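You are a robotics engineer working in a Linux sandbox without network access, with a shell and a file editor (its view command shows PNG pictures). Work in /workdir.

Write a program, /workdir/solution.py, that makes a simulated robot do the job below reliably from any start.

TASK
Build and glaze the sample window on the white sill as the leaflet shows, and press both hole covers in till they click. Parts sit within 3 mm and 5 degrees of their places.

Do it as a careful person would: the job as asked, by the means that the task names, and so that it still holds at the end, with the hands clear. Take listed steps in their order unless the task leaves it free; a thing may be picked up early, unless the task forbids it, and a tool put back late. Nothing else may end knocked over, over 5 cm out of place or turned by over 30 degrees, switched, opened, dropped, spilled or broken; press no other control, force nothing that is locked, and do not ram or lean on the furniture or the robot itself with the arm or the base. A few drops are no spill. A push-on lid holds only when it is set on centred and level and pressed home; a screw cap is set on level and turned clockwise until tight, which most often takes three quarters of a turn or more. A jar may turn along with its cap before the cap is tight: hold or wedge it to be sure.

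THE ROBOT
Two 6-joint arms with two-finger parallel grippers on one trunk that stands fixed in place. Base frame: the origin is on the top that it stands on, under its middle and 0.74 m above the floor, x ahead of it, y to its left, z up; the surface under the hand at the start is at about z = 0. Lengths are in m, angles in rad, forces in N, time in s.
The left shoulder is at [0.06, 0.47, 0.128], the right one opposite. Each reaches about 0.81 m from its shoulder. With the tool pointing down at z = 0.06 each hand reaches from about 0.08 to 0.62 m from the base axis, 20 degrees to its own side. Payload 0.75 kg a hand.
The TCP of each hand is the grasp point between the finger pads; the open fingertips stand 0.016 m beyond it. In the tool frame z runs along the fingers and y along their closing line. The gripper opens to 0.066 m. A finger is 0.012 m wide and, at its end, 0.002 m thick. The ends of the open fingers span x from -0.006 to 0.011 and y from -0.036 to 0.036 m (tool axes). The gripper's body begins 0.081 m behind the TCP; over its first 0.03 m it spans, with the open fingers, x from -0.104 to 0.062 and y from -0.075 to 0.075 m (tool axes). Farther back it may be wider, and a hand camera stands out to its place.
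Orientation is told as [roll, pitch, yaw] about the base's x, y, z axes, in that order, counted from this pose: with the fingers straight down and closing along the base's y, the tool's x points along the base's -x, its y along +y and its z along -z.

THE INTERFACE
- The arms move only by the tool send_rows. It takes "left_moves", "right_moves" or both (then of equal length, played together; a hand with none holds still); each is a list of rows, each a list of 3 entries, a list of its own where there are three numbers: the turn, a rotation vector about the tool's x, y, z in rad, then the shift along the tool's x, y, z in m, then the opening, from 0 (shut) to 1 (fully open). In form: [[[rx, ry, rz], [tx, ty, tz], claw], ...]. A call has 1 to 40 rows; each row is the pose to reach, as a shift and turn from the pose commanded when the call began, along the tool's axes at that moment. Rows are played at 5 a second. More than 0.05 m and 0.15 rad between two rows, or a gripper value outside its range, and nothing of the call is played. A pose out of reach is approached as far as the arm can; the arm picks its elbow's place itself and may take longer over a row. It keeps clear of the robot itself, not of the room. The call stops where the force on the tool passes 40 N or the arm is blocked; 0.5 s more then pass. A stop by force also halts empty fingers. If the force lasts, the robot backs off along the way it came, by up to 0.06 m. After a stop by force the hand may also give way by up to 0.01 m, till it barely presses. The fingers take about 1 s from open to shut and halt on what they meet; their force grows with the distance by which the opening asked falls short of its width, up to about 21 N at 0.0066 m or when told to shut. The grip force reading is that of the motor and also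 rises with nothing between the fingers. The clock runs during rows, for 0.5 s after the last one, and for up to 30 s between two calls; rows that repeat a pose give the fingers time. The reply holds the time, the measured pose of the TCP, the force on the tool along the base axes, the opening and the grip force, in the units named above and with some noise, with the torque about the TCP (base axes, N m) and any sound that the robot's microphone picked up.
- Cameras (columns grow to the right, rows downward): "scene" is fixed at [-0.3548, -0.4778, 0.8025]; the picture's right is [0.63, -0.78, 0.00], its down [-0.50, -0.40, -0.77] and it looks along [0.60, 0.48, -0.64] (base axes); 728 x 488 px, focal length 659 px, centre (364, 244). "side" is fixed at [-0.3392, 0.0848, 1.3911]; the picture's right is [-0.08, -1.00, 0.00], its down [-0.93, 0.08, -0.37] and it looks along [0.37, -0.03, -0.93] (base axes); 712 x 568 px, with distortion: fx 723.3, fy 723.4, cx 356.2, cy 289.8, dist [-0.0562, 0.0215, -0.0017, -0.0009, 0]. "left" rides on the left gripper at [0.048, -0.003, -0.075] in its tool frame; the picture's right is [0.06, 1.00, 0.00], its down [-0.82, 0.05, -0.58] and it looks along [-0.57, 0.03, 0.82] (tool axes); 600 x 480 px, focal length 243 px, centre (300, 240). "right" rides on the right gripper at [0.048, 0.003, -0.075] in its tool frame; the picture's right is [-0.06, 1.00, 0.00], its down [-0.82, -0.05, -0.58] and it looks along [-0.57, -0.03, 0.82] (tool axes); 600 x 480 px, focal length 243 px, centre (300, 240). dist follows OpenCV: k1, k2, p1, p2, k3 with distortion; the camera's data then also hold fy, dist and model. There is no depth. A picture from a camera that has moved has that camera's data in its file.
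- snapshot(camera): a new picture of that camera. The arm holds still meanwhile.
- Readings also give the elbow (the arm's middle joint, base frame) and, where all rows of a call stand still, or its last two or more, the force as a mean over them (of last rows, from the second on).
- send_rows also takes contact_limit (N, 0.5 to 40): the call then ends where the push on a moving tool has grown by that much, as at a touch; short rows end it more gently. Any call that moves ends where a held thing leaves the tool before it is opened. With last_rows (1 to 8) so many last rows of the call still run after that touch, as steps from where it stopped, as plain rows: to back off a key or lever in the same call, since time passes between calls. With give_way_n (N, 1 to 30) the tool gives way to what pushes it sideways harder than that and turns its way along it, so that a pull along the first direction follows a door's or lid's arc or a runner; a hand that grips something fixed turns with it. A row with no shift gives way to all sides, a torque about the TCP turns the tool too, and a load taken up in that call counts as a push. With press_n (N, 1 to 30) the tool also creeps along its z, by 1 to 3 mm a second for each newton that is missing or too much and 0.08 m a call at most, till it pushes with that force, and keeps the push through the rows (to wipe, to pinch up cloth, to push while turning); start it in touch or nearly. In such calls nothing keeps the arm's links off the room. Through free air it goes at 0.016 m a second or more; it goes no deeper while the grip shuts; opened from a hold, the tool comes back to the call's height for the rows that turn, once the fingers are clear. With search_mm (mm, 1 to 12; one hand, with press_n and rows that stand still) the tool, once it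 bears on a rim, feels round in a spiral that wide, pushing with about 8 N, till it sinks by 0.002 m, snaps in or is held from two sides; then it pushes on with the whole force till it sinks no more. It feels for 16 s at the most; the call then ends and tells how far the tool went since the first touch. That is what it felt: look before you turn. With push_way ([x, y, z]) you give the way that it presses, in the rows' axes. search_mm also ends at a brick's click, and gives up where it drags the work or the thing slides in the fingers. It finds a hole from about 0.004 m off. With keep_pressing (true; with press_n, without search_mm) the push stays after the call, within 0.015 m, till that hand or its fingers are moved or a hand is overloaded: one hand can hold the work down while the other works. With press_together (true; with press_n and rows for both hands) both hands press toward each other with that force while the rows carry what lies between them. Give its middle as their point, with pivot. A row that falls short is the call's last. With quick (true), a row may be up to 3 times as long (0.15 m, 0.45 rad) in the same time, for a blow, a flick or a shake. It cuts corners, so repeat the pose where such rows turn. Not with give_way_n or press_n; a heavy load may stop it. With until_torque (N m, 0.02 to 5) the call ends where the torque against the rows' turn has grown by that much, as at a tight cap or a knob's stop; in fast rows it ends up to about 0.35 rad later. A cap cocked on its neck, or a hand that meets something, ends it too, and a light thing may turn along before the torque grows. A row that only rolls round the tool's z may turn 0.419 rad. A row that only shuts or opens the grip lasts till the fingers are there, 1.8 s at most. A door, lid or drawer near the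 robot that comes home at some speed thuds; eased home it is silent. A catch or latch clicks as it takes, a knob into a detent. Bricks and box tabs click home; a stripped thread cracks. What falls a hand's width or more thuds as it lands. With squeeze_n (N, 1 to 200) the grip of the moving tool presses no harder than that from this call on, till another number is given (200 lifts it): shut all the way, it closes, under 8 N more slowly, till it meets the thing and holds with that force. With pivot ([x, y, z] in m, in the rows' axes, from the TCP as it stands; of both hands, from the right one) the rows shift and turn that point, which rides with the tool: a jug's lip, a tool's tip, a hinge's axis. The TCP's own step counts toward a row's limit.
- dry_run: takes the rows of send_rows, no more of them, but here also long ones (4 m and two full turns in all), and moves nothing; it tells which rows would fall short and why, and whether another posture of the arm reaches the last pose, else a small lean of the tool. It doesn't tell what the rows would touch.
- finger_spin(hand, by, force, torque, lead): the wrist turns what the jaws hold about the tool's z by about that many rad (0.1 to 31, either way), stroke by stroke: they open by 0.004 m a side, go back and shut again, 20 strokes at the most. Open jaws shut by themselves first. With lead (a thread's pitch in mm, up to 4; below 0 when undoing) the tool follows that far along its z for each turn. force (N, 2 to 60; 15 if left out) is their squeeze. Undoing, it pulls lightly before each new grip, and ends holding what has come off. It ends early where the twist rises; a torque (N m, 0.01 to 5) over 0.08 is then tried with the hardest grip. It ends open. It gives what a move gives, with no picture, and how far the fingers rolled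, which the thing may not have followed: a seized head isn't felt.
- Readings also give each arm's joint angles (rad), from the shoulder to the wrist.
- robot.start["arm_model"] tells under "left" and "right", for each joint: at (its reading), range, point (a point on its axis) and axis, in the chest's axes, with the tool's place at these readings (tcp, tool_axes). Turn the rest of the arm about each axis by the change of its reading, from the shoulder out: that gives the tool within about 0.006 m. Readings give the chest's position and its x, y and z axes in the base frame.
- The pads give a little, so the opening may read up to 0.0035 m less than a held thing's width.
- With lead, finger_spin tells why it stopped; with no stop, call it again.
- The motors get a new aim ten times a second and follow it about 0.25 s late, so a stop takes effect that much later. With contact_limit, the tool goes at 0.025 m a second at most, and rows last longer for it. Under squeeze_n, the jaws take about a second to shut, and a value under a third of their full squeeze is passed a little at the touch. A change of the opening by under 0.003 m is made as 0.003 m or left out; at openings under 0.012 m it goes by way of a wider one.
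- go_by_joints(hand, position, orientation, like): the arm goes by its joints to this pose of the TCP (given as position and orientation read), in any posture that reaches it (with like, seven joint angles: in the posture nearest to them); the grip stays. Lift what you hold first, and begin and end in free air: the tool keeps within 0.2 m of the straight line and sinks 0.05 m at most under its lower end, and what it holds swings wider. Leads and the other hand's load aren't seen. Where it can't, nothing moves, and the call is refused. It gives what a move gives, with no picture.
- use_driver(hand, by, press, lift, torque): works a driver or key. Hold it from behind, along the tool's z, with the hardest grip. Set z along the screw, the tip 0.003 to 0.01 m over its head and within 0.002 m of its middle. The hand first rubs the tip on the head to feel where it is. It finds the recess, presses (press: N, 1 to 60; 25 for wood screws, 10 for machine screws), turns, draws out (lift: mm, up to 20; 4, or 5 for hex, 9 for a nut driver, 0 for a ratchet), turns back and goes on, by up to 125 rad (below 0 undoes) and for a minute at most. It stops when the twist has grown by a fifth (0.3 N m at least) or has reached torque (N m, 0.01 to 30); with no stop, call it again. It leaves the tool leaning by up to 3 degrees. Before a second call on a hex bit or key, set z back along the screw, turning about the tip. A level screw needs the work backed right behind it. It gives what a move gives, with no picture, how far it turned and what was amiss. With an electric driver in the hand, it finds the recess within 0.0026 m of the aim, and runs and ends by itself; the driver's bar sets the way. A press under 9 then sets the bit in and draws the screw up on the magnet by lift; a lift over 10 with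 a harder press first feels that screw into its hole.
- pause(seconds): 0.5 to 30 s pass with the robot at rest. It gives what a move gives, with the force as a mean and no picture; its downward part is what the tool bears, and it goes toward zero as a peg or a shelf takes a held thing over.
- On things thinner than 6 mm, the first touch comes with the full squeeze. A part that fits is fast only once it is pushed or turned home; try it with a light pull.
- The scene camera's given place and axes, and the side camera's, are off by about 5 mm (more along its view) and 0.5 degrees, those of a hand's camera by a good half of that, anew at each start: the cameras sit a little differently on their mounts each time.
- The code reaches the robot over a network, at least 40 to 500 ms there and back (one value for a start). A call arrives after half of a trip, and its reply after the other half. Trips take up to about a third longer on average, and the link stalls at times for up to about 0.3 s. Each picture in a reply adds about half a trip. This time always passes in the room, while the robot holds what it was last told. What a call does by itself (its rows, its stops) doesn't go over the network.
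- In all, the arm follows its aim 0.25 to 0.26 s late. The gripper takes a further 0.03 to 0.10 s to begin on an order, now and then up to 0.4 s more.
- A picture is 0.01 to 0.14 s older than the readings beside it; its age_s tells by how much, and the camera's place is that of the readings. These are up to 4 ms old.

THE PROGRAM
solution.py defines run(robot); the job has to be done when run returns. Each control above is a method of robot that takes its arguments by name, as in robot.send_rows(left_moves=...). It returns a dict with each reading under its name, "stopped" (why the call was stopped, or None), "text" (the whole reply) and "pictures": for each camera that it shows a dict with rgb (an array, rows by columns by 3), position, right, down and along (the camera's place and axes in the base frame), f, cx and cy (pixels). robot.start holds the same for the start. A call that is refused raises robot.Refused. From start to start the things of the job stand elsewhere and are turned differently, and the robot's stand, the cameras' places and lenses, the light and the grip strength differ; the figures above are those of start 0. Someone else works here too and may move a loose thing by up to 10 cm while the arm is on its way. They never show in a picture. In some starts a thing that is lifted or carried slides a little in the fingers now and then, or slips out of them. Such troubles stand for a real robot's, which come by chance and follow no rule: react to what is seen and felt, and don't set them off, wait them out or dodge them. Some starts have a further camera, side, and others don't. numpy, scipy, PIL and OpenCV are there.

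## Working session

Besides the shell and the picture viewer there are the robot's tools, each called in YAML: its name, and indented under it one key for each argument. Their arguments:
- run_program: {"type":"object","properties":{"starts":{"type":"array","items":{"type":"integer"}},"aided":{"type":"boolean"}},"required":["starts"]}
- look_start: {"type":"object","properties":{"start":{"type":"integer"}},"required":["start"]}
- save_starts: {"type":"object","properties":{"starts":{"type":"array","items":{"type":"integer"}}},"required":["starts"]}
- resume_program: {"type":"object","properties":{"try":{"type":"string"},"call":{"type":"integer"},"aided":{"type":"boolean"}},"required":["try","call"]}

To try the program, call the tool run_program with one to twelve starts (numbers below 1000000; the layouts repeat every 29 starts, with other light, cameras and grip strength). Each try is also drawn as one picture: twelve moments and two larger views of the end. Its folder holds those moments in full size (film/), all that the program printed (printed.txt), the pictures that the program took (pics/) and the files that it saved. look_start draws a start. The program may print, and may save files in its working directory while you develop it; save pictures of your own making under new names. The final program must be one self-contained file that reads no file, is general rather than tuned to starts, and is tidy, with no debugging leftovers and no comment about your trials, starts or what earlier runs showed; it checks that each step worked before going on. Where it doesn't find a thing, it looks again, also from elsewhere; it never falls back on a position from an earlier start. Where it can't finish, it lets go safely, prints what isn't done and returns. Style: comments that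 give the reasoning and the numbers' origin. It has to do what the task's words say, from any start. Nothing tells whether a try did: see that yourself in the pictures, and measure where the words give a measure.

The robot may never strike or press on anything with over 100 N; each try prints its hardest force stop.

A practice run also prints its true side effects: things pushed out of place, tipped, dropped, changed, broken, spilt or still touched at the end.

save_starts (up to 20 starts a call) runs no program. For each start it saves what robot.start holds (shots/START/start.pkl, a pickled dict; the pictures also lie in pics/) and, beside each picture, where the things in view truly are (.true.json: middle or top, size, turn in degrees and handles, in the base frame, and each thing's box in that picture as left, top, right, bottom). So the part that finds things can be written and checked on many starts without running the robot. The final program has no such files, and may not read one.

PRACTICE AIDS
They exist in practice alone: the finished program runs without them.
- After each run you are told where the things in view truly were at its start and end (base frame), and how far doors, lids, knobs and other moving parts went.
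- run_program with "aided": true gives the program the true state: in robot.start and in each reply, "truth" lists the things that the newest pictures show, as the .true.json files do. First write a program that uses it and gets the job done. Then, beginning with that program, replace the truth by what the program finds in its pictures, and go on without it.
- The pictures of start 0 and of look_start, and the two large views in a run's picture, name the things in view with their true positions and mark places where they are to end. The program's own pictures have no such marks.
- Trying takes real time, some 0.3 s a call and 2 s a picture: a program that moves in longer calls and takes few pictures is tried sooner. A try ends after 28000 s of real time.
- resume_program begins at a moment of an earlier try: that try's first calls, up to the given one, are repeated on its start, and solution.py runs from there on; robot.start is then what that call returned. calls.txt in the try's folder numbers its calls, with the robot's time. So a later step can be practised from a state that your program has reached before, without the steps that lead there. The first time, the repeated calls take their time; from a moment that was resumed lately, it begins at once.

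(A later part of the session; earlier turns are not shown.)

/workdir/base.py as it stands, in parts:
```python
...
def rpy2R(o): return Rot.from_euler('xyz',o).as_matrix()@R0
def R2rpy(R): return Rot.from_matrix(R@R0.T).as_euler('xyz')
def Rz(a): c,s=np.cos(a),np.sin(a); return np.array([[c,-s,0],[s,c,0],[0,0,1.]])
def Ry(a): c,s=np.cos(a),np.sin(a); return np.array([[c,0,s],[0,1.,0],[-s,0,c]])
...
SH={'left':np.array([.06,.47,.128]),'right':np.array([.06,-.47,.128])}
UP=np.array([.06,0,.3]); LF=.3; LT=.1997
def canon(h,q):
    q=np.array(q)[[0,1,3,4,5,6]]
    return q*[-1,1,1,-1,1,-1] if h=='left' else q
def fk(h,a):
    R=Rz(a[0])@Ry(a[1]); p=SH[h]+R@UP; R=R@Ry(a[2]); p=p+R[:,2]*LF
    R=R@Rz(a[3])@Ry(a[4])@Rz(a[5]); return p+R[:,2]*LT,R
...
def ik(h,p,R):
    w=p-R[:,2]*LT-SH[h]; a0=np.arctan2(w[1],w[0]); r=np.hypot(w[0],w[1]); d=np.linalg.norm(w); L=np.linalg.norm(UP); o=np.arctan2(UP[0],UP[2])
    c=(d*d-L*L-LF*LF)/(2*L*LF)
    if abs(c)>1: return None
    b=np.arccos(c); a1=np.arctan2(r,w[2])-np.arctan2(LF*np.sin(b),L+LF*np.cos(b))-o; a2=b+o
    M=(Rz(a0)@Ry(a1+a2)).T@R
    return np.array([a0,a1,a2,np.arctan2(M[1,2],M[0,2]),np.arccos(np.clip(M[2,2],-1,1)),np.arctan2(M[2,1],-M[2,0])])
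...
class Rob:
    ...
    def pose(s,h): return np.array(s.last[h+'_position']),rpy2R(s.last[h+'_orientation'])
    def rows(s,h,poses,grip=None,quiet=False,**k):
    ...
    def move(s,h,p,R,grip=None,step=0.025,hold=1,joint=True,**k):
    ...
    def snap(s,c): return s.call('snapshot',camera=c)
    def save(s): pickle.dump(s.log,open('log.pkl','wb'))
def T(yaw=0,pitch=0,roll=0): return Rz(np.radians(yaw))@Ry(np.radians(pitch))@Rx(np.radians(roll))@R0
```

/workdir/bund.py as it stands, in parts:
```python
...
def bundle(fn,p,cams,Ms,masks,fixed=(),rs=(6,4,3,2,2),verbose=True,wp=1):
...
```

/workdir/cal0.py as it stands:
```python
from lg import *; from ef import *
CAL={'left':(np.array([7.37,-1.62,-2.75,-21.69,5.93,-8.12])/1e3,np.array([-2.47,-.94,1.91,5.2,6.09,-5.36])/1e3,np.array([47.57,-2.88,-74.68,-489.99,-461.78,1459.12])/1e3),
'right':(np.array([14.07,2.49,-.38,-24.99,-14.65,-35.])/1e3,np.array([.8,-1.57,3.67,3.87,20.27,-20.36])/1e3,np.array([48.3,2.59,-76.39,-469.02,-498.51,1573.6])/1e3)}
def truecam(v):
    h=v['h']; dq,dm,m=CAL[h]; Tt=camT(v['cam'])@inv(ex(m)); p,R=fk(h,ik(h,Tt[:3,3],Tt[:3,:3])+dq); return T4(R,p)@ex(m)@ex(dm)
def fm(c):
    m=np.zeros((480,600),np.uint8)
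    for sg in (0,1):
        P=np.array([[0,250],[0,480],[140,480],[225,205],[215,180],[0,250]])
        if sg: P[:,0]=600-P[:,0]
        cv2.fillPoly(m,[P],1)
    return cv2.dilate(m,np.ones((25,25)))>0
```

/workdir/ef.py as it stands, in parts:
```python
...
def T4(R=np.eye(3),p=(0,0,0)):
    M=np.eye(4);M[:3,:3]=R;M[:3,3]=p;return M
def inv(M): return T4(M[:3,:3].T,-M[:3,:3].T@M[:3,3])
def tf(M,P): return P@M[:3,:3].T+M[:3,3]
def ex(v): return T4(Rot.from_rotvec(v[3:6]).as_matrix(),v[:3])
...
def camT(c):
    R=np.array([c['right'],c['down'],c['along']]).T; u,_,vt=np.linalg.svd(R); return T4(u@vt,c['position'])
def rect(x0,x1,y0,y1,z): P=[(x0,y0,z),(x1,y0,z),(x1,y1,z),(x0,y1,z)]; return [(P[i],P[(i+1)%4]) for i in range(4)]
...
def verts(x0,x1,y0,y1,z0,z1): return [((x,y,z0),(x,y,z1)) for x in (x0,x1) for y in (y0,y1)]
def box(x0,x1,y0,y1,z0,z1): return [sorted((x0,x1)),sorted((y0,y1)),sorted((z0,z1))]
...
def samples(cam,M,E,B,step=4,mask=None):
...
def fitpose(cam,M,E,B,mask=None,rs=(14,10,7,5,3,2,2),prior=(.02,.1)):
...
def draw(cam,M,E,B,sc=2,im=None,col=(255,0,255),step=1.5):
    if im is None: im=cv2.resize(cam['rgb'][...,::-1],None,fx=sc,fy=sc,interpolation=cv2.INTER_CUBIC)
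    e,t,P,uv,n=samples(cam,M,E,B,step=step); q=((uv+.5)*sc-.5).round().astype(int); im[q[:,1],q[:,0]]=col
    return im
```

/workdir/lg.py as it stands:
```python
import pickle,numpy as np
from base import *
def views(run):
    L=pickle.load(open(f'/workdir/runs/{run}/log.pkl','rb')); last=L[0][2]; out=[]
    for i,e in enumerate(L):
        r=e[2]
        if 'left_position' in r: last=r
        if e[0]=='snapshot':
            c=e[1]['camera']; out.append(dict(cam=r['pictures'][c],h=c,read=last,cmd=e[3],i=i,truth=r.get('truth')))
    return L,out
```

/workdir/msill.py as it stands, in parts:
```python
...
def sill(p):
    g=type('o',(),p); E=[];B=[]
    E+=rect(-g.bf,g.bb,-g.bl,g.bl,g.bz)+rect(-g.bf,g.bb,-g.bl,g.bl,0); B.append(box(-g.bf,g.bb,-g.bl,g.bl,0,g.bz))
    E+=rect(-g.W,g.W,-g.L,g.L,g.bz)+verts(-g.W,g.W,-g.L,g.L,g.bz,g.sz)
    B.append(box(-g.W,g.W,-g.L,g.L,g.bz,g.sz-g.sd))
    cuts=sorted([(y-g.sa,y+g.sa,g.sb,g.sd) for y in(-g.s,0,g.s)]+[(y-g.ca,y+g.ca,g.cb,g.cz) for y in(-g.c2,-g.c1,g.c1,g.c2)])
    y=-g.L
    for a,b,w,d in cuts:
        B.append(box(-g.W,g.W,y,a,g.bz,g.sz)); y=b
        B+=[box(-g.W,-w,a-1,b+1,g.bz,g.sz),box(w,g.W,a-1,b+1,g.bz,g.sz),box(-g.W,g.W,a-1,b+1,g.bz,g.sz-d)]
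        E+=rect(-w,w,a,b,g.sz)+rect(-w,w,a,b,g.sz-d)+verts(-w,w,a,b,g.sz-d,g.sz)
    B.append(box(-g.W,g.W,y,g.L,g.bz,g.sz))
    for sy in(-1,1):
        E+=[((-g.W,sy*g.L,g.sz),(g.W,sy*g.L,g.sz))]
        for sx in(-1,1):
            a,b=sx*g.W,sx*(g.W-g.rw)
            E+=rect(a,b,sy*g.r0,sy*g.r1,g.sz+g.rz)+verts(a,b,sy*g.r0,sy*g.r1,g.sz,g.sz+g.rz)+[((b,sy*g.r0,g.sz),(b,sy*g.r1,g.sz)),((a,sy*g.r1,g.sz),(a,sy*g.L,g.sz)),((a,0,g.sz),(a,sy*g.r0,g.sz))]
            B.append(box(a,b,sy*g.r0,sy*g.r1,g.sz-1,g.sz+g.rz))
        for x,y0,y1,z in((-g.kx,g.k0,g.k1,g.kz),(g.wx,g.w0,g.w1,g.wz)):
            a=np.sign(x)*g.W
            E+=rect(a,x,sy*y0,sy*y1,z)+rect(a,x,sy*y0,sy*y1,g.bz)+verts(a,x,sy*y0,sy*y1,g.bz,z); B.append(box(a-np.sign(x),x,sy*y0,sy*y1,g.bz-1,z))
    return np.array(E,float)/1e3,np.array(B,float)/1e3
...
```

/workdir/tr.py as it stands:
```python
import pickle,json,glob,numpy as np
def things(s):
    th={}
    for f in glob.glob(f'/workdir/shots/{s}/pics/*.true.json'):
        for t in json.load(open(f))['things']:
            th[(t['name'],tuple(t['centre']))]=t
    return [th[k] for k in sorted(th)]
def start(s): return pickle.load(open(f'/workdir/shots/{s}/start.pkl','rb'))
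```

View /workdir/v/a.png

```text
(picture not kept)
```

```bash
cd /workdir; ls; ls runs; python3 -c "
from lg import *; from ef import *
np.set_printoptions(precision=1,suppress=True,linewidth=200)
from tr import *
for h in ('left','right'):
    X=np.array([lg_(inv(T4(rpy2R(start(s)[h+'_orientation']),start(s)[h+'_position']))@camT(start(s)['pictures'][h])) for s in range(29)])*1e3
    print(h,X.mean(0),X.std(0)); print(X[:4])
L,V=views('006_start0')
for v in V[:14]: print(v['h'],v['read'][v['h']+'_finger_gap'],lg_(inv(T4(rpy2R(v['read'][v['h']+'_orientation']),v['read'][v['h']+'_position']))@camT(v['cam']))*1e3)
print(L[3][2]['text'], L[4][2].keys(), L[4][2]['text'], L[4][2].get('taken'))
"
```

```text
a1.py
b1.py
b2.py
base.py
bund.py
cal0.py
e1.py
e2.py
e3.py
ef.py
geo.py
lg.py
mon.py
msill.py
pics
runs
shots
sillfit.pkl
solution.py
start0
tr.py
v
003_start11
004_start0
005_start0
006_start0
left [  47.6   -2.8  -74.8 -490.1 -461.6 1459.4] [0.4 0.3 0.2 0.9 1.2 1.1]
[[  48.1   -2.9  -74.9 -489.8 -462.5 1458.7]
 [  47.9   -3.3  -74.7 -490.7 -461.2 1457.8]
 [  47.7   -2.4  -74.8 -490.3 -461.5 1459.4]
 [  48.    -3.1  -74.6 -491.8 -463.5 1458.9]]
right [  47.6    3.   -76.4 -469.1 -498.  1574.7] [0.6 0.6 0.2 1.  1.2 1.1]
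[[  48.5    2.4  -76.5 -470.2 -498.6 1574.2]
 [  47.9    2.   -76.5 -467.9 -497.4 1572.9]
 [  46.6    3.7  -76.7 -468.1 -497.7 1574.9]
 [  48.5    2.8  -76.5 -470.8 -499.4 1574.1]]
left 0.0659 [  48.    -3.   -74.6 -489.7 -462.4 1458.3]
left 0.0499 [  47.8   -2.8  -74.9 -490.  -461.2 1458.3]
left 0.033 [  48.    -3.   -74.8 -491.1 -461.8 1458.7]
left 0.016 [  47.9   -2.9  -74.9 -489.5 -462.1 1459.7]
left 0.0061 [  47.9   -3.   -75.  -488.9 -462.5 1457.6]
left 0.0 [  47.7   -3.1  -74.6 -489.6 -461.1 1458.3]
left 0.0659 [  47.9   -3.1  -74.6 -490.7 -462.5 1457.8]
right 0.0659 [  48.6    2.4  -76.4 -469.2 -498.5 1574.1]
right 0.0499 [  48.6    2.4  -76.2 -469.4 -498.  1575.3]
right 0.033 [  48.8    2.3  -76.3 -469.6 -498.4 1575.1]
right 0.017 [  48.6    2.3  -76.3 -469.5 -497.7 1575.7]
right 0.0061 [  48.6    2.4  -76.4 -468.8 -497.8 1574. ]
right 0.0 [  48.6    2.5  -76.4 -468.1 -497.3 1573.8]
right 0.0659 [  48.4    2.4  -76.2 -469.  -497.4 1574.1]
time: 8.6
left_position: [0.3524, 0.1986, 0.2158]
left_orientation: [0.007, 0.176, 0.0]
left_contact_force: [9.8, -8.6, 1.9]
left_mean force: [10.32, -9.04, 2.13]
left_wrist_torque: [-0.1, -0.28, 0.03]
left_finger_gap: 0.0659
left_gripper_force: 0.0
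left_joint angles: [0.695, 0.229, 0.0, 1.323, 0.11, 1.73, 0.703]
left_elbow: [0.157, 0.3889, 0.407]
right_position: [0.3018, -0.3491, 0.2785]
right_orientation: [0.007, 0.003, 0.003]
right_contact_force: [7.3, 4.0, 3.3]
right_mean force: [7.38, 4.34, 3.4]
right_wrist_torque: [0.05, -0.22, -0.02]
right_finger_gap: 0.0659
right_gripper_force: 0.0
right_joint angles: [0.457, -0.281, 0.0, 1.7, 0.009, 1.724, 0.456]
right_elbow: [0.037, -0.4819, 0.433]
left joints allow a turn about the tool's z of: [3.665, -2.269]
chest position: [-0.0, 0.0002, 0.1281]
chest axes: [[1.0, 0.0, 0.0], [0.0, 1.0, 0.0], [0.0, 0.0, 1.0]] dict_keys(['stopped', 'text', 'taken', 'truth', 'pictures']) taken 
```

```bash
cd /workdir; cat > a2.py <<'E'
from lg import *; from ef import *
np.set_printoptions(precision=2,suppress=True,linewidth=200)
for run in ('005_start0','006_start0'):
  L,V=views(run)
  for h in ('left','right'):
    A=[];b=[];ro=[]
    for v in V:
        if v['h']!=h: continue
        R=rpy2R(v['read'][h+'_orientation']); p=np.array(v['read'][h+'_position']); C=camT(v['cam'])
        A.append(np.c_[R,np.eye(3)]); b.append(C[:3,3]-p); ro.append(R.T@C[:3,:3])
    A=np.vstack(A);b=np.concatenate(b); x=np.linalg.lstsq(A,b,rcond=None)[0]; print(h,x*1e3,((A@x-b)*1e3).reshape(-1,3).std(0), Rot.from_matrix(ro).mean().as_rotvec()*1e3)
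    # joints against pose
    P=[];Q=[]
    for e in L:
        r=e[2]
        if 'left_position' in r: P.append(r[h+'_position']); Q.append(canon(h,r[h+'_joint angles']))
    from scipy.optimize import least_squares
    import base
    def res(x):
        out=[]
        for p,a in zip(P[::2],Q[::2]):
            R=Rz(a[0])@Ry(a[1]); q=SH[h]+x[:3]+R@np.array([.06+x[3],0,.3+x[4]]); R=R@Ry(a[2]); q=q+R[:,2]*(.3+x[5]); R=R@Rz(a[3])@Ry(a[4])@Rz(a[5]); out.append(q+R[:,2]*(.1997+x[6])-p)
        return np.ravel(out)*1e3
    s=least_squares(res,np.zeros(7)); print('  links',s.x*1e3,s.fun.reshape(-1,3).std(0))
E
python3 a2.py
cat > b3.py <<'E'
from cal0 import *; from mon import *; from bund import *
from scipy.optimize import least_squares
import tr
np.set_printoptions(precision=2,suppress=True,linewidth=200)
L,V=views('006_start0')
# one finger (y>0), y measured from its pad face; A tip near corner, B tip far corner, C up the far edge, D up the outer near edge
def fingers(x,gap):
    A,B,C,D=x.reshape(4,3); E=[]
    for s in (-1,1):
        f=lambda P:np.array([P[0],s*(P[1]+gap/2),P[2]])
        E+=[(f(A),f(B)),(f(B),f(C)),(f(A),f(D))]
    return np.array(E)
x0=np.array([.011,0,.016,-.004,0,.016,-.008,0,-.05,.016,.02,-.025])
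ims=[]
for k in (0,2):
    v=V[k]; M=inv(ex(CAL['left'][2])); ims.append(draw(v['cam'],M,fingers(x0,v['read']['left_finger_gap']),np.zeros((0,3,2)),1.2))
mon(ims,cols=2)
E
python3 b3.py
```

```text
left [ 47.55  -2.88 -75.27  -0.46  -0.13  -0.56] [0.19 0.16 0.2 ] [-489.99 -461.78 1459.12]
  links [-0.18  0.36  0.26 -0.42 -0.18  0.45  0.1 ] [0.23 0.19 0.31]
right [ 47.58   2.82 -75.13  -0.85  -0.32   1.42] [0.19 0.17 0.16] [-469.02 -498.37 1573.61]
  links [-0.12 -0.17 -0.3  -0.08  0.26 -0.24 -0.24] [0.2  0.17 0.3 ]
left [ 47.58  -2.84 -75.66  -0.48  -0.16  -0.9 ] [0.15 0.14 0.16] [-490.16 -461.6  1458.86]
  links [ 0.36 -0.14 -0.74 -0.44  0.15 -0.36 -0.48] [0.25 0.21 0.27]
right [ 47.65   2.8  -75.69  -0.82  -0.34   0.84] [0.14 0.18 0.16] [-469.11 -497.85 1573.87]
  links [ 0.23  0.01  0.2  -0.38  0.02 -0.29  0.37] [0.13 0.17 0.2 ]
```

View /workdir/v/a.png

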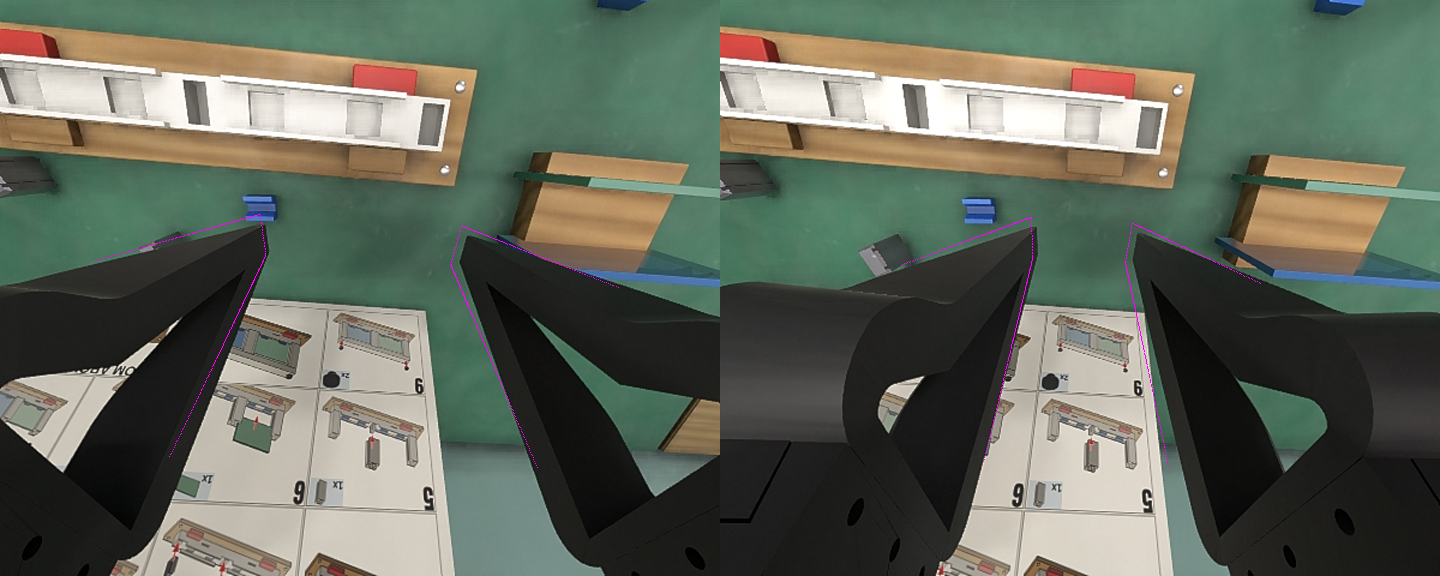

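```bash
cd /workdir; cat > b3.py <<'E'
from cal0 import *; from mon import *; from bund import *
import tr
np.set_printoptions(precision=2,suppress=True,linewidth=200)
L,V=views('006_start0')
MT={'left':ex(np.array([47.6,-2.8,-75.5,-490.1,-461.6,1459.2])/1e3),'right':ex(np.array([47.6,2.8,-75.5,-469.1,-498.1,1574.])/1e3)}
def fingers(x,gap):
    A,B,C,D=x.reshape(4,3); E=[]
    for s in (-1,1):
        f=lambda P:np.array([P[0],s*(P[1]+gap/2),P[2]])
        E+=[(f(A),f(B)),(f(B),f(C)),(f(A),f(D))]
    return np.array(E)
x=np.array([.008,0.001,.016,-.005,0,.016,-.008,0.002,-.05,.014,.02,-.025]); x00=x.copy()
data=[(V[k]['h'],0,V[k]['cam'],V[k]['read'][V[k]['h']+'_finger_gap']) for k in (0,1,2,3,7,8,9,10)]
data+=[(h,s,tr.start(s)['pictures'][h],.0659) for s in range(1,29) for h in('left','right')]
keys=sorted({d[:2] for d in data}); m={k:np.zeros(6) for k in keys}; NB=np.zeros((0,3,2))
def darksearch(cam,uv,n,r,sgn):
    g=np.log(cam['rgb'].astype(np.float32).mean(2)+15); s=np.arange(-r-2,r+2.01,.5); tg=np.c_[n[:,1],-n[:,0]]; prof=0
    for o in (-1.5,-.5,.5,1.5):
        q=(uv[:,None]+s[None,:,None]*n[:,None]+o*tg[:,None]).astype(np.float32); prof=prof+cv2.remap(g,q[...,0],q[...,1],1,borderMode=1)/4
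    d=(prof[:,2:]-prof[:,:-2])*sgn[:,None]; s=s[1:-1]; j=d[:,1:-1].argmax(1)+1; i=np.arange(len(uv)); a,b,c=d[i,j-1],d[i,j],d[i,j+1]
    return s[j]+np.clip(.25*(a-c)/np.minimum(a-2*b+c,-1e-6),-.5,.5),b
SG=np.array([-1,-1,1,1,1,-1])
for r in (14,10,6,4,3,2,2):
    obs=[]
    for h,s,cam,gap in data:
        M=inv(ex(m[h,s])@MT[h]); e,t,P,uv,n=samples(cam,M,fingers(x,gap),NB,step=3); off,g=darksearch(cam,uv,n,r,SG[e]); obs.append((e,t,uv+off[:,None]*n,n,np.clip(g/.15,0,1)))
    for it in range(3):
        N=12+6*len(keys); H=np.zeros((N,N)); b=np.zeros(N); rr=[]
        for (h,s,cam,gap),(e,t,tgt,n,g) in zip(data,obs):
            def f(z):
                E=fingers(z[:12],gap); return ((pj(cam,tf(inv(ex(z[12:])@MT[h]),E[e,0]+t[:,None]*(E[e,1]-E[e,0])))-tgt)*n).sum(1)
            z=np.r_[x,m[h,s]]; res=f(z); J=np.array([(f(z+1e-6*np.eye(18)[i])-res)/1e-6 for i in range(18)]).T; w=g/(1+(res/(r*.25))**2)*.2
            ii=np.r_[0:12,12+6*keys.index((h,s))+np.arange(6)]; H[np.ix_(ii,ii)]+=J.T@(J*w[:,None]); b[ii]-=J.T@(w*res); rr.append(np.sqrt((w*res**2).sum()/w.sum()))
        pw=np.r_[np.full(12,1/.004**2),np.tile([1/.002**2]*3+[1/.005**2]*3,len(keys))]; pw[[8,11]]=1e12
        d=np.linalg.solve(H+np.diag(pw),b-pw*np.r_[x-x00,np.concatenate([m[k] for k in keys])]); x=x+d[:12]
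        for i,k in enumerate(keys): m[k]=m[k]+d[12+6*i:18+6*i]
    print(r,np.mean(rr).round(2),np.max(rr).round(2),x*1e3)
A=np.array([m[k] for k in keys])*1e3; print(A.mean(0),A.std(0),m['left',0]*1e3,m['right',0]*1e3)
A=np.array([lg_(inv(MT[k[0]])@ex(m[k])@MT[k[0]]) for k in keys])*1e3; print('cam frame',A.mean(0),A.std(0),np.abs(A).max(0),A[0],A[29])
mon([draw(c,inv(ex(m[h,s])@MT[h]),fingers(x,g),NB,1.2)[150:] for h,s,c,g in (data[2],data[7],data[20],data[31])],cols=2)
E
python3 b3.py
```

```text
14 2.09 3.92 [  9.17  -0.19  16.51  -3.47   0.59  16.81 -16.6    4.54 -50.    14.5   25.4  -25.  ]
10 1.03 3.02 [  8.35   0.38  16.06  -1.9    0.2   14.45 -23.18   6.02 -50.    16.46  19.34 -25.  ]
6 0.38 1.71 [  8.14   0.62  16.6   -1.26  -0.06  14.58 -24.5    6.42 -50.    16.44  19.29 -25.  ]
4 0.26 0.76 [  8.18   0.63  16.58  -1.2   -0.07  14.7  -24.6    6.45 -50.    16.46  19.34 -25.  ]
3 0.23 0.76 [  8.22   0.62  16.52  -1.18  -0.07  14.7  -24.62   6.46 -50.    16.46  19.35 -25.  ]
2 0.19 0.44 [  8.2    0.65  16.62  -1.18  -0.07  14.73 -24.61   6.47 -50.    16.47  19.36 -25.  ]
2 0.18 0.39 [  8.21   0.65  16.62  -1.17  -0.07  14.73 -24.62   6.47 -50.    16.47  19.38 -25.  ]
[ 0.04  0.26 -0.03 -0.55 -0.03  0.33] [2.35 1.72 3.4  2.33 1.54 2.99] [ 0.04 -2.08  1.48 -3.13  3.04 -0.47] [-0.69  2.38  3.34 -1.65  0.84 -1.7 ]
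cam frame [ 0.21 -0.05 -0.06 -0.1   0.25  0.58] [1.69 2.34 3.4  1.53 2.5  2.85] [ 3.96  7.29 10.73  5.11  5.01  7.31] [-2.35 -0.73  1.13  2.84  2.98  1.52] [ 2.21 -1.38  3.05  0.93  2.28 -0.47]
```

View /workdir/v/a.png

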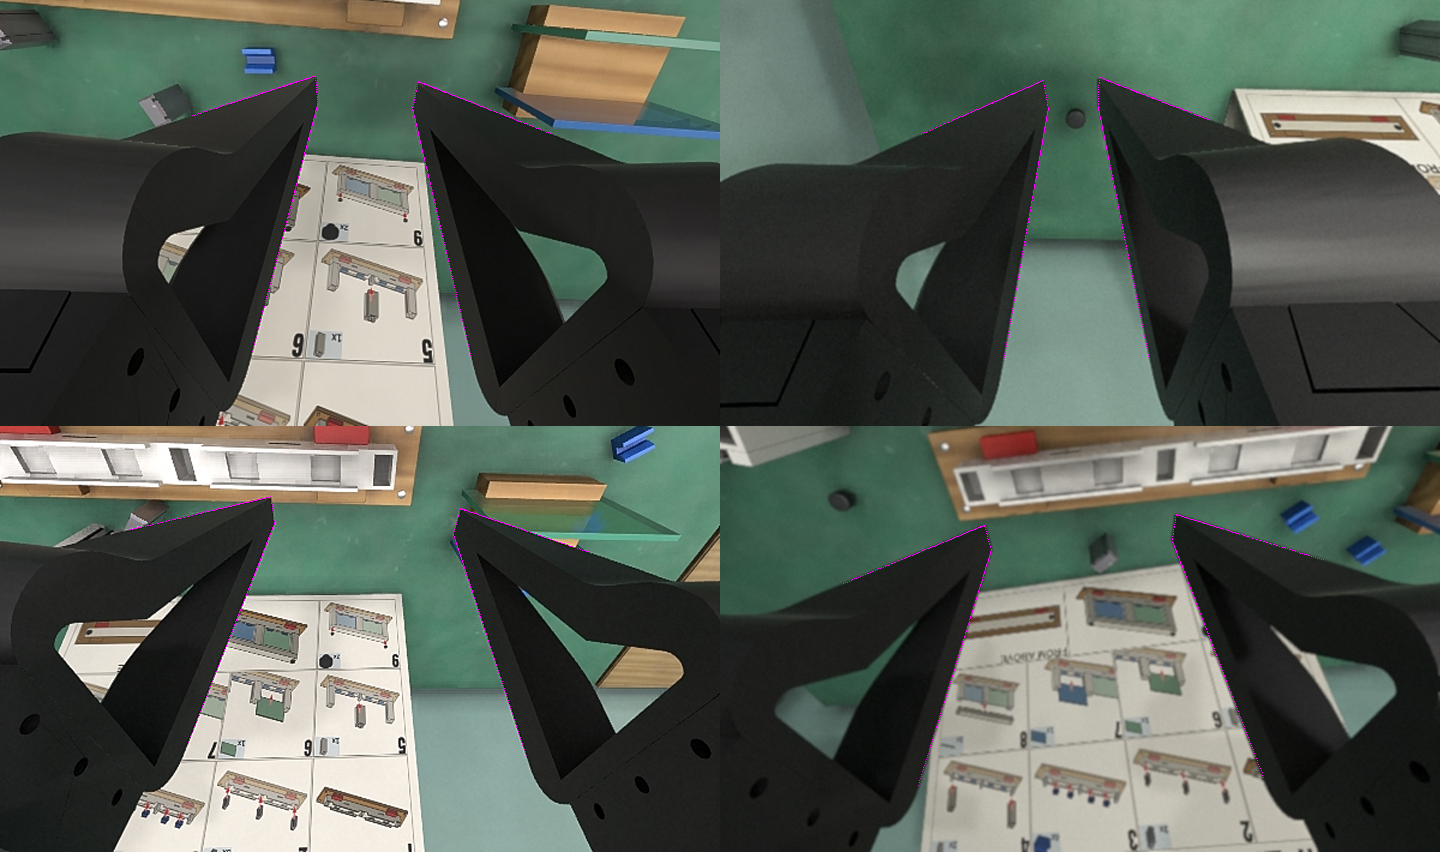

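```bash
cd /workdir; python3 - <<'E'
s=open('msill.py').read()
s=s.replace("+rect(-g.bf,g.bb,-g.bl,g.bl,0); B.append(box(-g.bf,g.bb,-g.bl,g.bl,0,g.bz))","; B.append(box(-g.bf,g.bb,-g.bl,g.bl,-10,g.bz))")
s=s.replace("E+=rect(-w,w,a,b,g.sz)+rect(-w,w,a,b,g.sz-d)+verts(-w,w,a,b,g.sz-d,g.sz)","E+=rect(-w,w,a,b,g.sz)")
open('msill.py','w').write(s)
E
cat > b1b.py <<'E'
from cal0 import *; from mon import *; from msill import *; from bund import *
L,V=views('005_start0'); p,Ms=pickle.load(open('sillfit.pkl','rb')); p.update(bz=0,cz=4)
cams=[v['cam'] for v in V]; masks=[fm(0)]*len(V); E,B=sill(p)
Ms=[fitpose(v['cam'],inv(truecam(v))@T4(Rz(.0013),[.29037,.06974,.0111]),E,B,fm(0),rs=(3,2,2))[0] for v in V]
p,Ms,rr=bundle(sill,p,cams,Ms,masks,fixed=('L','bz','cz','sd'),rs=(2,2))
pickle.dump((p,Ms),open('sillfit2.pkl','wb'))
E
python3 b1b.py
cat > a3.py <<'E'
from cal0 import *
from scipy.optimize import least_squares
np.set_printoptions(precision=2,suppress=True,linewidth=160)
L,V=views('005_start0'); p,Ms=pickle.load(open('sillfit2.pkl','rb'))
MT={'left':ex(np.array([47.6,-2.8,-75.5,-490.1,-461.6,1459.2])/1e3),'right':ex(np.array([47.6,2.8,-75.5,-469.1,-498.1,1574.])/1e3)}
FM={'left':np.array([-2.35,-.73,1.13,2.84,2.98,1.52])/1e3,'right':np.array([2.21,-1.38,3.05,.93,2.28,-.47])/1e3}
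D=[]
for v,M in zip(V,Ms):
    h=v['h']; Tt=camT(v['cam'])@inv(MT[h]); a=ik(h,Tt[:3,3],Tt[:3,:3]); ac=ik(h,*v['cmd'][h]); D.append((h,a,ac-a,M))
def lever(h,a):
    R=Rz(a[0])@Ry(a[1]); e=SH[h]+R@UP; R2=R@Ry(a[2]); w=e+R2[:,2]*LF; R3=R2@Rz(a[3]); z=(R3@Ry(a[4]))[:,2]; g=np.array([0,0,-1.]); y=R[:,1]
    return np.array([0,np.cross(w+.05*z-SH[h],g)@y,np.cross(w+.05*z-e,g)@y,np.cross(.2*z,g)@R2[:,2],np.cross(.2*z,g)@R3[:,1],0])
def run(use):
    def res(x):
        out=[]
        for h,a,e,M in D:
            o=x[4+30*(h=='right'):][:30]; q=a+o[:6]
            if 'sag' in use: q=q+o[12:18]*lever(h,a)*3
            if 'cmd' in use: q=q+o[18:24]*e*100
            if 'sign' in use: q=q+o[24:30]*np.tanh(lever(h,a)/.01)
            pp,R=fk(h,q); Tp=T4(R,pp)@MT[h]@ex(FM[h]+o[6:12]); Tc=T4(Rz(x[3]),x[:3])@inv(M); P=np.array([0,0,.12])
            out.append(np.r_[tf(Tc,P)-tf(Tp,P),Rot.from_matrix(Tc[:3,:3]@Tp[:3,:3].T).as_rotvec()*.1]*1e3)
        return np.r_[np.ravel(out)/.2,x[4:]/np.tile([.04]*6+[.0006]*3+[.004]*3+[.01]*18,2)]
    s=least_squares(res,np.r_[.29,.07,.01,0,np.zeros(60)],loss='soft_l1'); x=s.x
    print(use,x[:4]*1e3,res(x)[:-60].reshape(-1,6).std(0)*.2)
    for o in x[4:].reshape(2,5,6)*1e3: print('   ',*o)
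run([]);run(['sag']);run(['sag','cmd','sign'])
E
python3 a3.py
```

```text
2 0.224 {'bl': 214.88, 'bf': 44.81, 'bb': 44.53, 'W': 17.99, 'sz': 28.5, 'r0': 22.64, 'r1': 155.43, 'rw': 3.35, 'rz': 7.87, 's': 178.19, 'sa': 8.17, 'sb': 14.15, 'c1': 52.04, 'c2': 126.1, 'ca': 13.42, 'cb': 11.5, 'k0': 115.87, 'k1': 164.92, 'kx': 37.88, 'kz': 11.57, 'w0': 115.77, 'w1': 164.72, 'wx': 37.9, 'wz': 11.63}
2 0.224 {'bl': 214.86, 'bf': 44.82, 'bb': 44.51, 'W': 17.99, 'sz': 28.46, 'r0': 22.65, 'r1': 155.43, 'rw': 3.35, 'rz': 7.86, 's': 178.19, 'sa': 8.17, 'sb': 14.15, 'c1': 52.04, 'c2': 126.09, 'ca': 13.42, 'cb': 11.5, 'k0': 115.91, 'k1': 164.93, 'kx': 37.88, 'kz': 11.5, 'w0': 115.82, 'w1': 164.73, 'wx': 37.89, 'wz': 11.55}
[] [290.15  69.65  11.7    0.99] [0.31 0.21 0.25 0.16 0.19 0.1 ]
    [  6.78  -1.76  -3.11 -21.75   6.65 -15.31] [ 0.21 -0.2   0.7   2.25 -0.99 -1.41] [-0.  0.  0.  0.  0. -0.] [-0. -0. -0.  0.  0.  0.] [-0. -0.  0.  0.  0. -0.]
    [ 14.53   1.67   0.11 -24.95 -14.11 -60.64] [-0.15 -0.28  0.7   2.43  2.8   1.7 ] [0. 0. 0. 0. 0. 0.] [0. 0. 0. 0. 0. 0.] [0. 0. 0. 0. 0. 0.]
['sag'] [289.74  69.68  12.14   1.47] [0.31 0.21 0.23 0.16 0.18 0.1 ]
    [  6.3   -5.03  11.37 -22.23   7.34 -16.18] [ 0.2  -0.14  0.56  1.76 -1.21 -1.59] [ -0.     1.86 -16.32  -2.34  -0.18   0.  ] [ 0.  0.  0. -0. -0. -0.] [-0. -0. -0.  0. -0.  0.]
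    [ 15.19  -0.1    7.82 -24.83 -12.8  -60.38] [-0.15 -0.29  0.7   2.49  2.94  1.77] [-0.    0.75 -9.28  2.66  3.17  0.  ] [0. 0. 0. 0. 0. 0.] [0. 0. 0. 0. 0. 0.]
['sag', 'cmd', 'sign'] [289.83  69.62  12.12   1.3 ] [0.31 0.21 0.22 0.16 0.18 0.1 ]
    [  6.38  -4.17   9.36 -22.26   7.45 -16.07] [ 0.18 -0.14  0.59  1.67 -1.22 -1.53] [ -0.     1.64 -15.1   -0.32  -1.79  -0.  ] [ 0.5  -0.04 -0.24  0.47  0.44  0.7 ] [-0.   -0.26  0.57 -0.57  0.36 -0.  ]
    [ 14.94   0.07   7.29 -24.81 -12.77 -60.31] [-0.16 -0.3   0.71  2.41  2.93  1.79] [-0.    0.64 -9.34  0.59  4.63  0.  ] [-0.15 -0.02  0.24  0.37 -0.02  0.51] [ 0.    0.    0.45  0.47 -0.29  0.  ]
```

```bash
cd /workdir; cat > ex0.py <<'E'
np.set_printoptions(precision=2,suppress=True,linewidth=160)
DQ={'left':np.array([6.78,-1.76,-3.11,-21.75,6.65,-15.31])/1e3,'right':np.array([14.53,1.67,.11,-24.95,-14.11,-60.64])/1e3}
BIAS={'left':np.array([-.47,-.15,-.73])/1e3,'right':np.array([-.83,-.33,1.1])/1e3}
J=np.array([.29015,.06965,0])
class Rb(Rob):
    def true(s,h):
        p,R=s.pose(h); return fk(h,ik(h,p+BIAS[h],R)+DQ[h])
    def rd(s,h,p,R):
        p,R=fk(h,ik(h,np.array(p,float),R)-DQ[h]); return p-BIAS[h],R
    def go(s,h,p,R,**k):
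        k.setdefault('quiet',True); return s.move(h,*s.rd(h,p,R),**k)
    def err(s,h,p,R,tip=0):
        pt,Rt=s.true(h); return np.r_[pt+Rt[:,2]*tip-p-R[:,2]*tip,Rot.from_matrix(Rt@R.T).as_rotvec()]
    def settle(s,h,p,R,tip=0,n=8,tol=.0004,g=.8):
        p=np.array(p,float); at=ik(h,p,R); out=[]
        for i in range(n):
            e=s.err(h,p,R,tip); out.append(np.round(e[:3]*1e3,1).tolist())
            if np.abs(e[:2]).max()<tol and abs(e[2])<2*tol and np.abs(e[3:]).max()<.008: break
            s.rows(h,[fk(h,ik(h,*s.cmd[h])+g*(at-ik(h,*s.true(h))))],quiet=True)
        print('settle',out,s.err(h,p,R,tip)*1e3)
    def shift(s,h,d,n=1,**k):
        p,R=s.cmd[h]; k.setdefault('quiet',True); return s.rows(h,[(p+np.array(d)*(i+1)/n,R) for i in range(n)],**k)
    def tell(s,h,tag,ref=None):
        r=s.last; p,R=s.true(h)
        print(tag,(p-(0 if ref is None else ref))*1e3,np.degrees(R2rpy(R)),'F',r[h+'_contact_force'],'gap',r[h+'_finger_gap'],r[h+'_gripper_force'],r['stopped'] or '',[l for l in r['text'].split('\n') if 'mean force' not in l and not l.split(':')[0].replace('left','').replace('right','') in ('time','_position','_orientation','_contact_force','_wrist_torque','_finger_gap','_gripper_force','_joint angles','_elbow','chest position','chest axes'," joints allow a turn about the tool's z of")] or '')
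    def up(s,h,z=.2):
        p,R=s.true(h)
        if p[2]<z-.01: s.go(h,[p[0],p[1],z],R,step=.012)
    def pick(s,h,c,z,R,w,hi=.16):
        p=np.array([c[0],c[1],z])-R[:,0]*.0035
        s.up(h,hi); s.go(h,[p[0],p[1],hi],R,grip=min(1,(w+.02)/.066)); s.go(h,p+[0,0,.03],R,step=.012); s.settle(h,p+[0,0,.03],R,tol=.001); s.snap(h); s.shift(h,[0,0,-.03],5); s.settle(h,p,R,tol=.0007); s.snap(h)
        s.rows(h,[s.cmd[h]]*6,grip=0,quiet=True); s.tell(h,'shut',p); s.snap(h); pt,Rt=s.true(h)
        s.shift(h,[0,0,.04],6); s.up(h,hi); s.tell(h,'lifted'); s.snap(h)
    def put(s,h,c,z,R,depth,tip,w,hi=.16,off=(0,0)):
        p=np.array([c[0]+off[0],c[1]+off[1],z])-R[:,0]*.0035
        s.up(h,hi); s.go(h,[p[0],p[1],hi],R); s.go(h,p+[0,0,.012],R,step=.012); s.settle(h,p+[0,0,.012],R,tip,tol=.001); s.shift(h,[0,0,-.009],3); s.settle(h,p+[0,0,.002],R,tip); s.snap(h)
        for i in range(int(depth/.003)+7):
            s.shift(h,[0,0,-.003]); s.tell(h,'  down',p)
        s.snap(h); s.rows(h,[s.cmd[h]],quiet=True); s.shift(h,[0,0,.012],2); s.tell(h,'eased',p)
        s.rows(h,[s.cmd[h]]*4,grip=min(1,(w+.012)/.066),quiet=True); s.tell(h,'open',p); s.shift(h,[0,0,.05],6); r=s.snap(h)
        print([(t['name'],t['centre'],t['yaw'],t['tilt']) for t in r.get('truth',[]) if np.hypot(t['centre'][0]-c[0],t['centre'][1]-c[1])<.03])
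E
cat > e4.py <<'E'
def run(robot):
    s=Rb(robot); h='right'
    import os; print(os.getcwd(),os.path.exists('/workdir/base.py'))
    try:
        s.go('left',[.25,.3,.25],T()); s.go('left',[.2,.17,.12],T(-90,-40))
        def show(z=.22):
            R=s.true(h)[1]; s.up(h,z); s.go(h,[.2,0.03,z],T(20)); s.snap('left'); s.go(h,[.2,0.03,z],T(100)); s.snap('left')
        s.pick(h,(.357,-.102),.046+.002,T(-64+90),.016); show(.2)
        s.put(h,J+[0,-.1782,0],.04+.048,T(0),.025,.048,.016)
        s.pick(h,(.2717,-.2372),.104-.002,T(-155+180),.036,hi=.24); show(.25)
        s.put(h,J+[0,-.1782,0],.063+.102,T(90+180-360)@np.eye(3) if 0 else T(-90),.025,.102,.036,hi=.24)
        s.pick(h,(.502,-.301),.0235,T(0),.021,hi=.2); show(.18)
        s.go(h,[.3,-.3,.25],T(0))
        h='left'; s.go(h,[.25,.2,.2],T(-90,0))
        s.pick(h,(.369,.104),.0255,T(-86),.022,hi=.14)
        s.put(h,J+[0,.052,0],.04+.0255,T(-90),.005,.0255,.022,hi=.12)
        s.up(h)
    finally: s.save()
E
cat base.py ex0.py e4.py > solution.py
```

```text
(no output)
```

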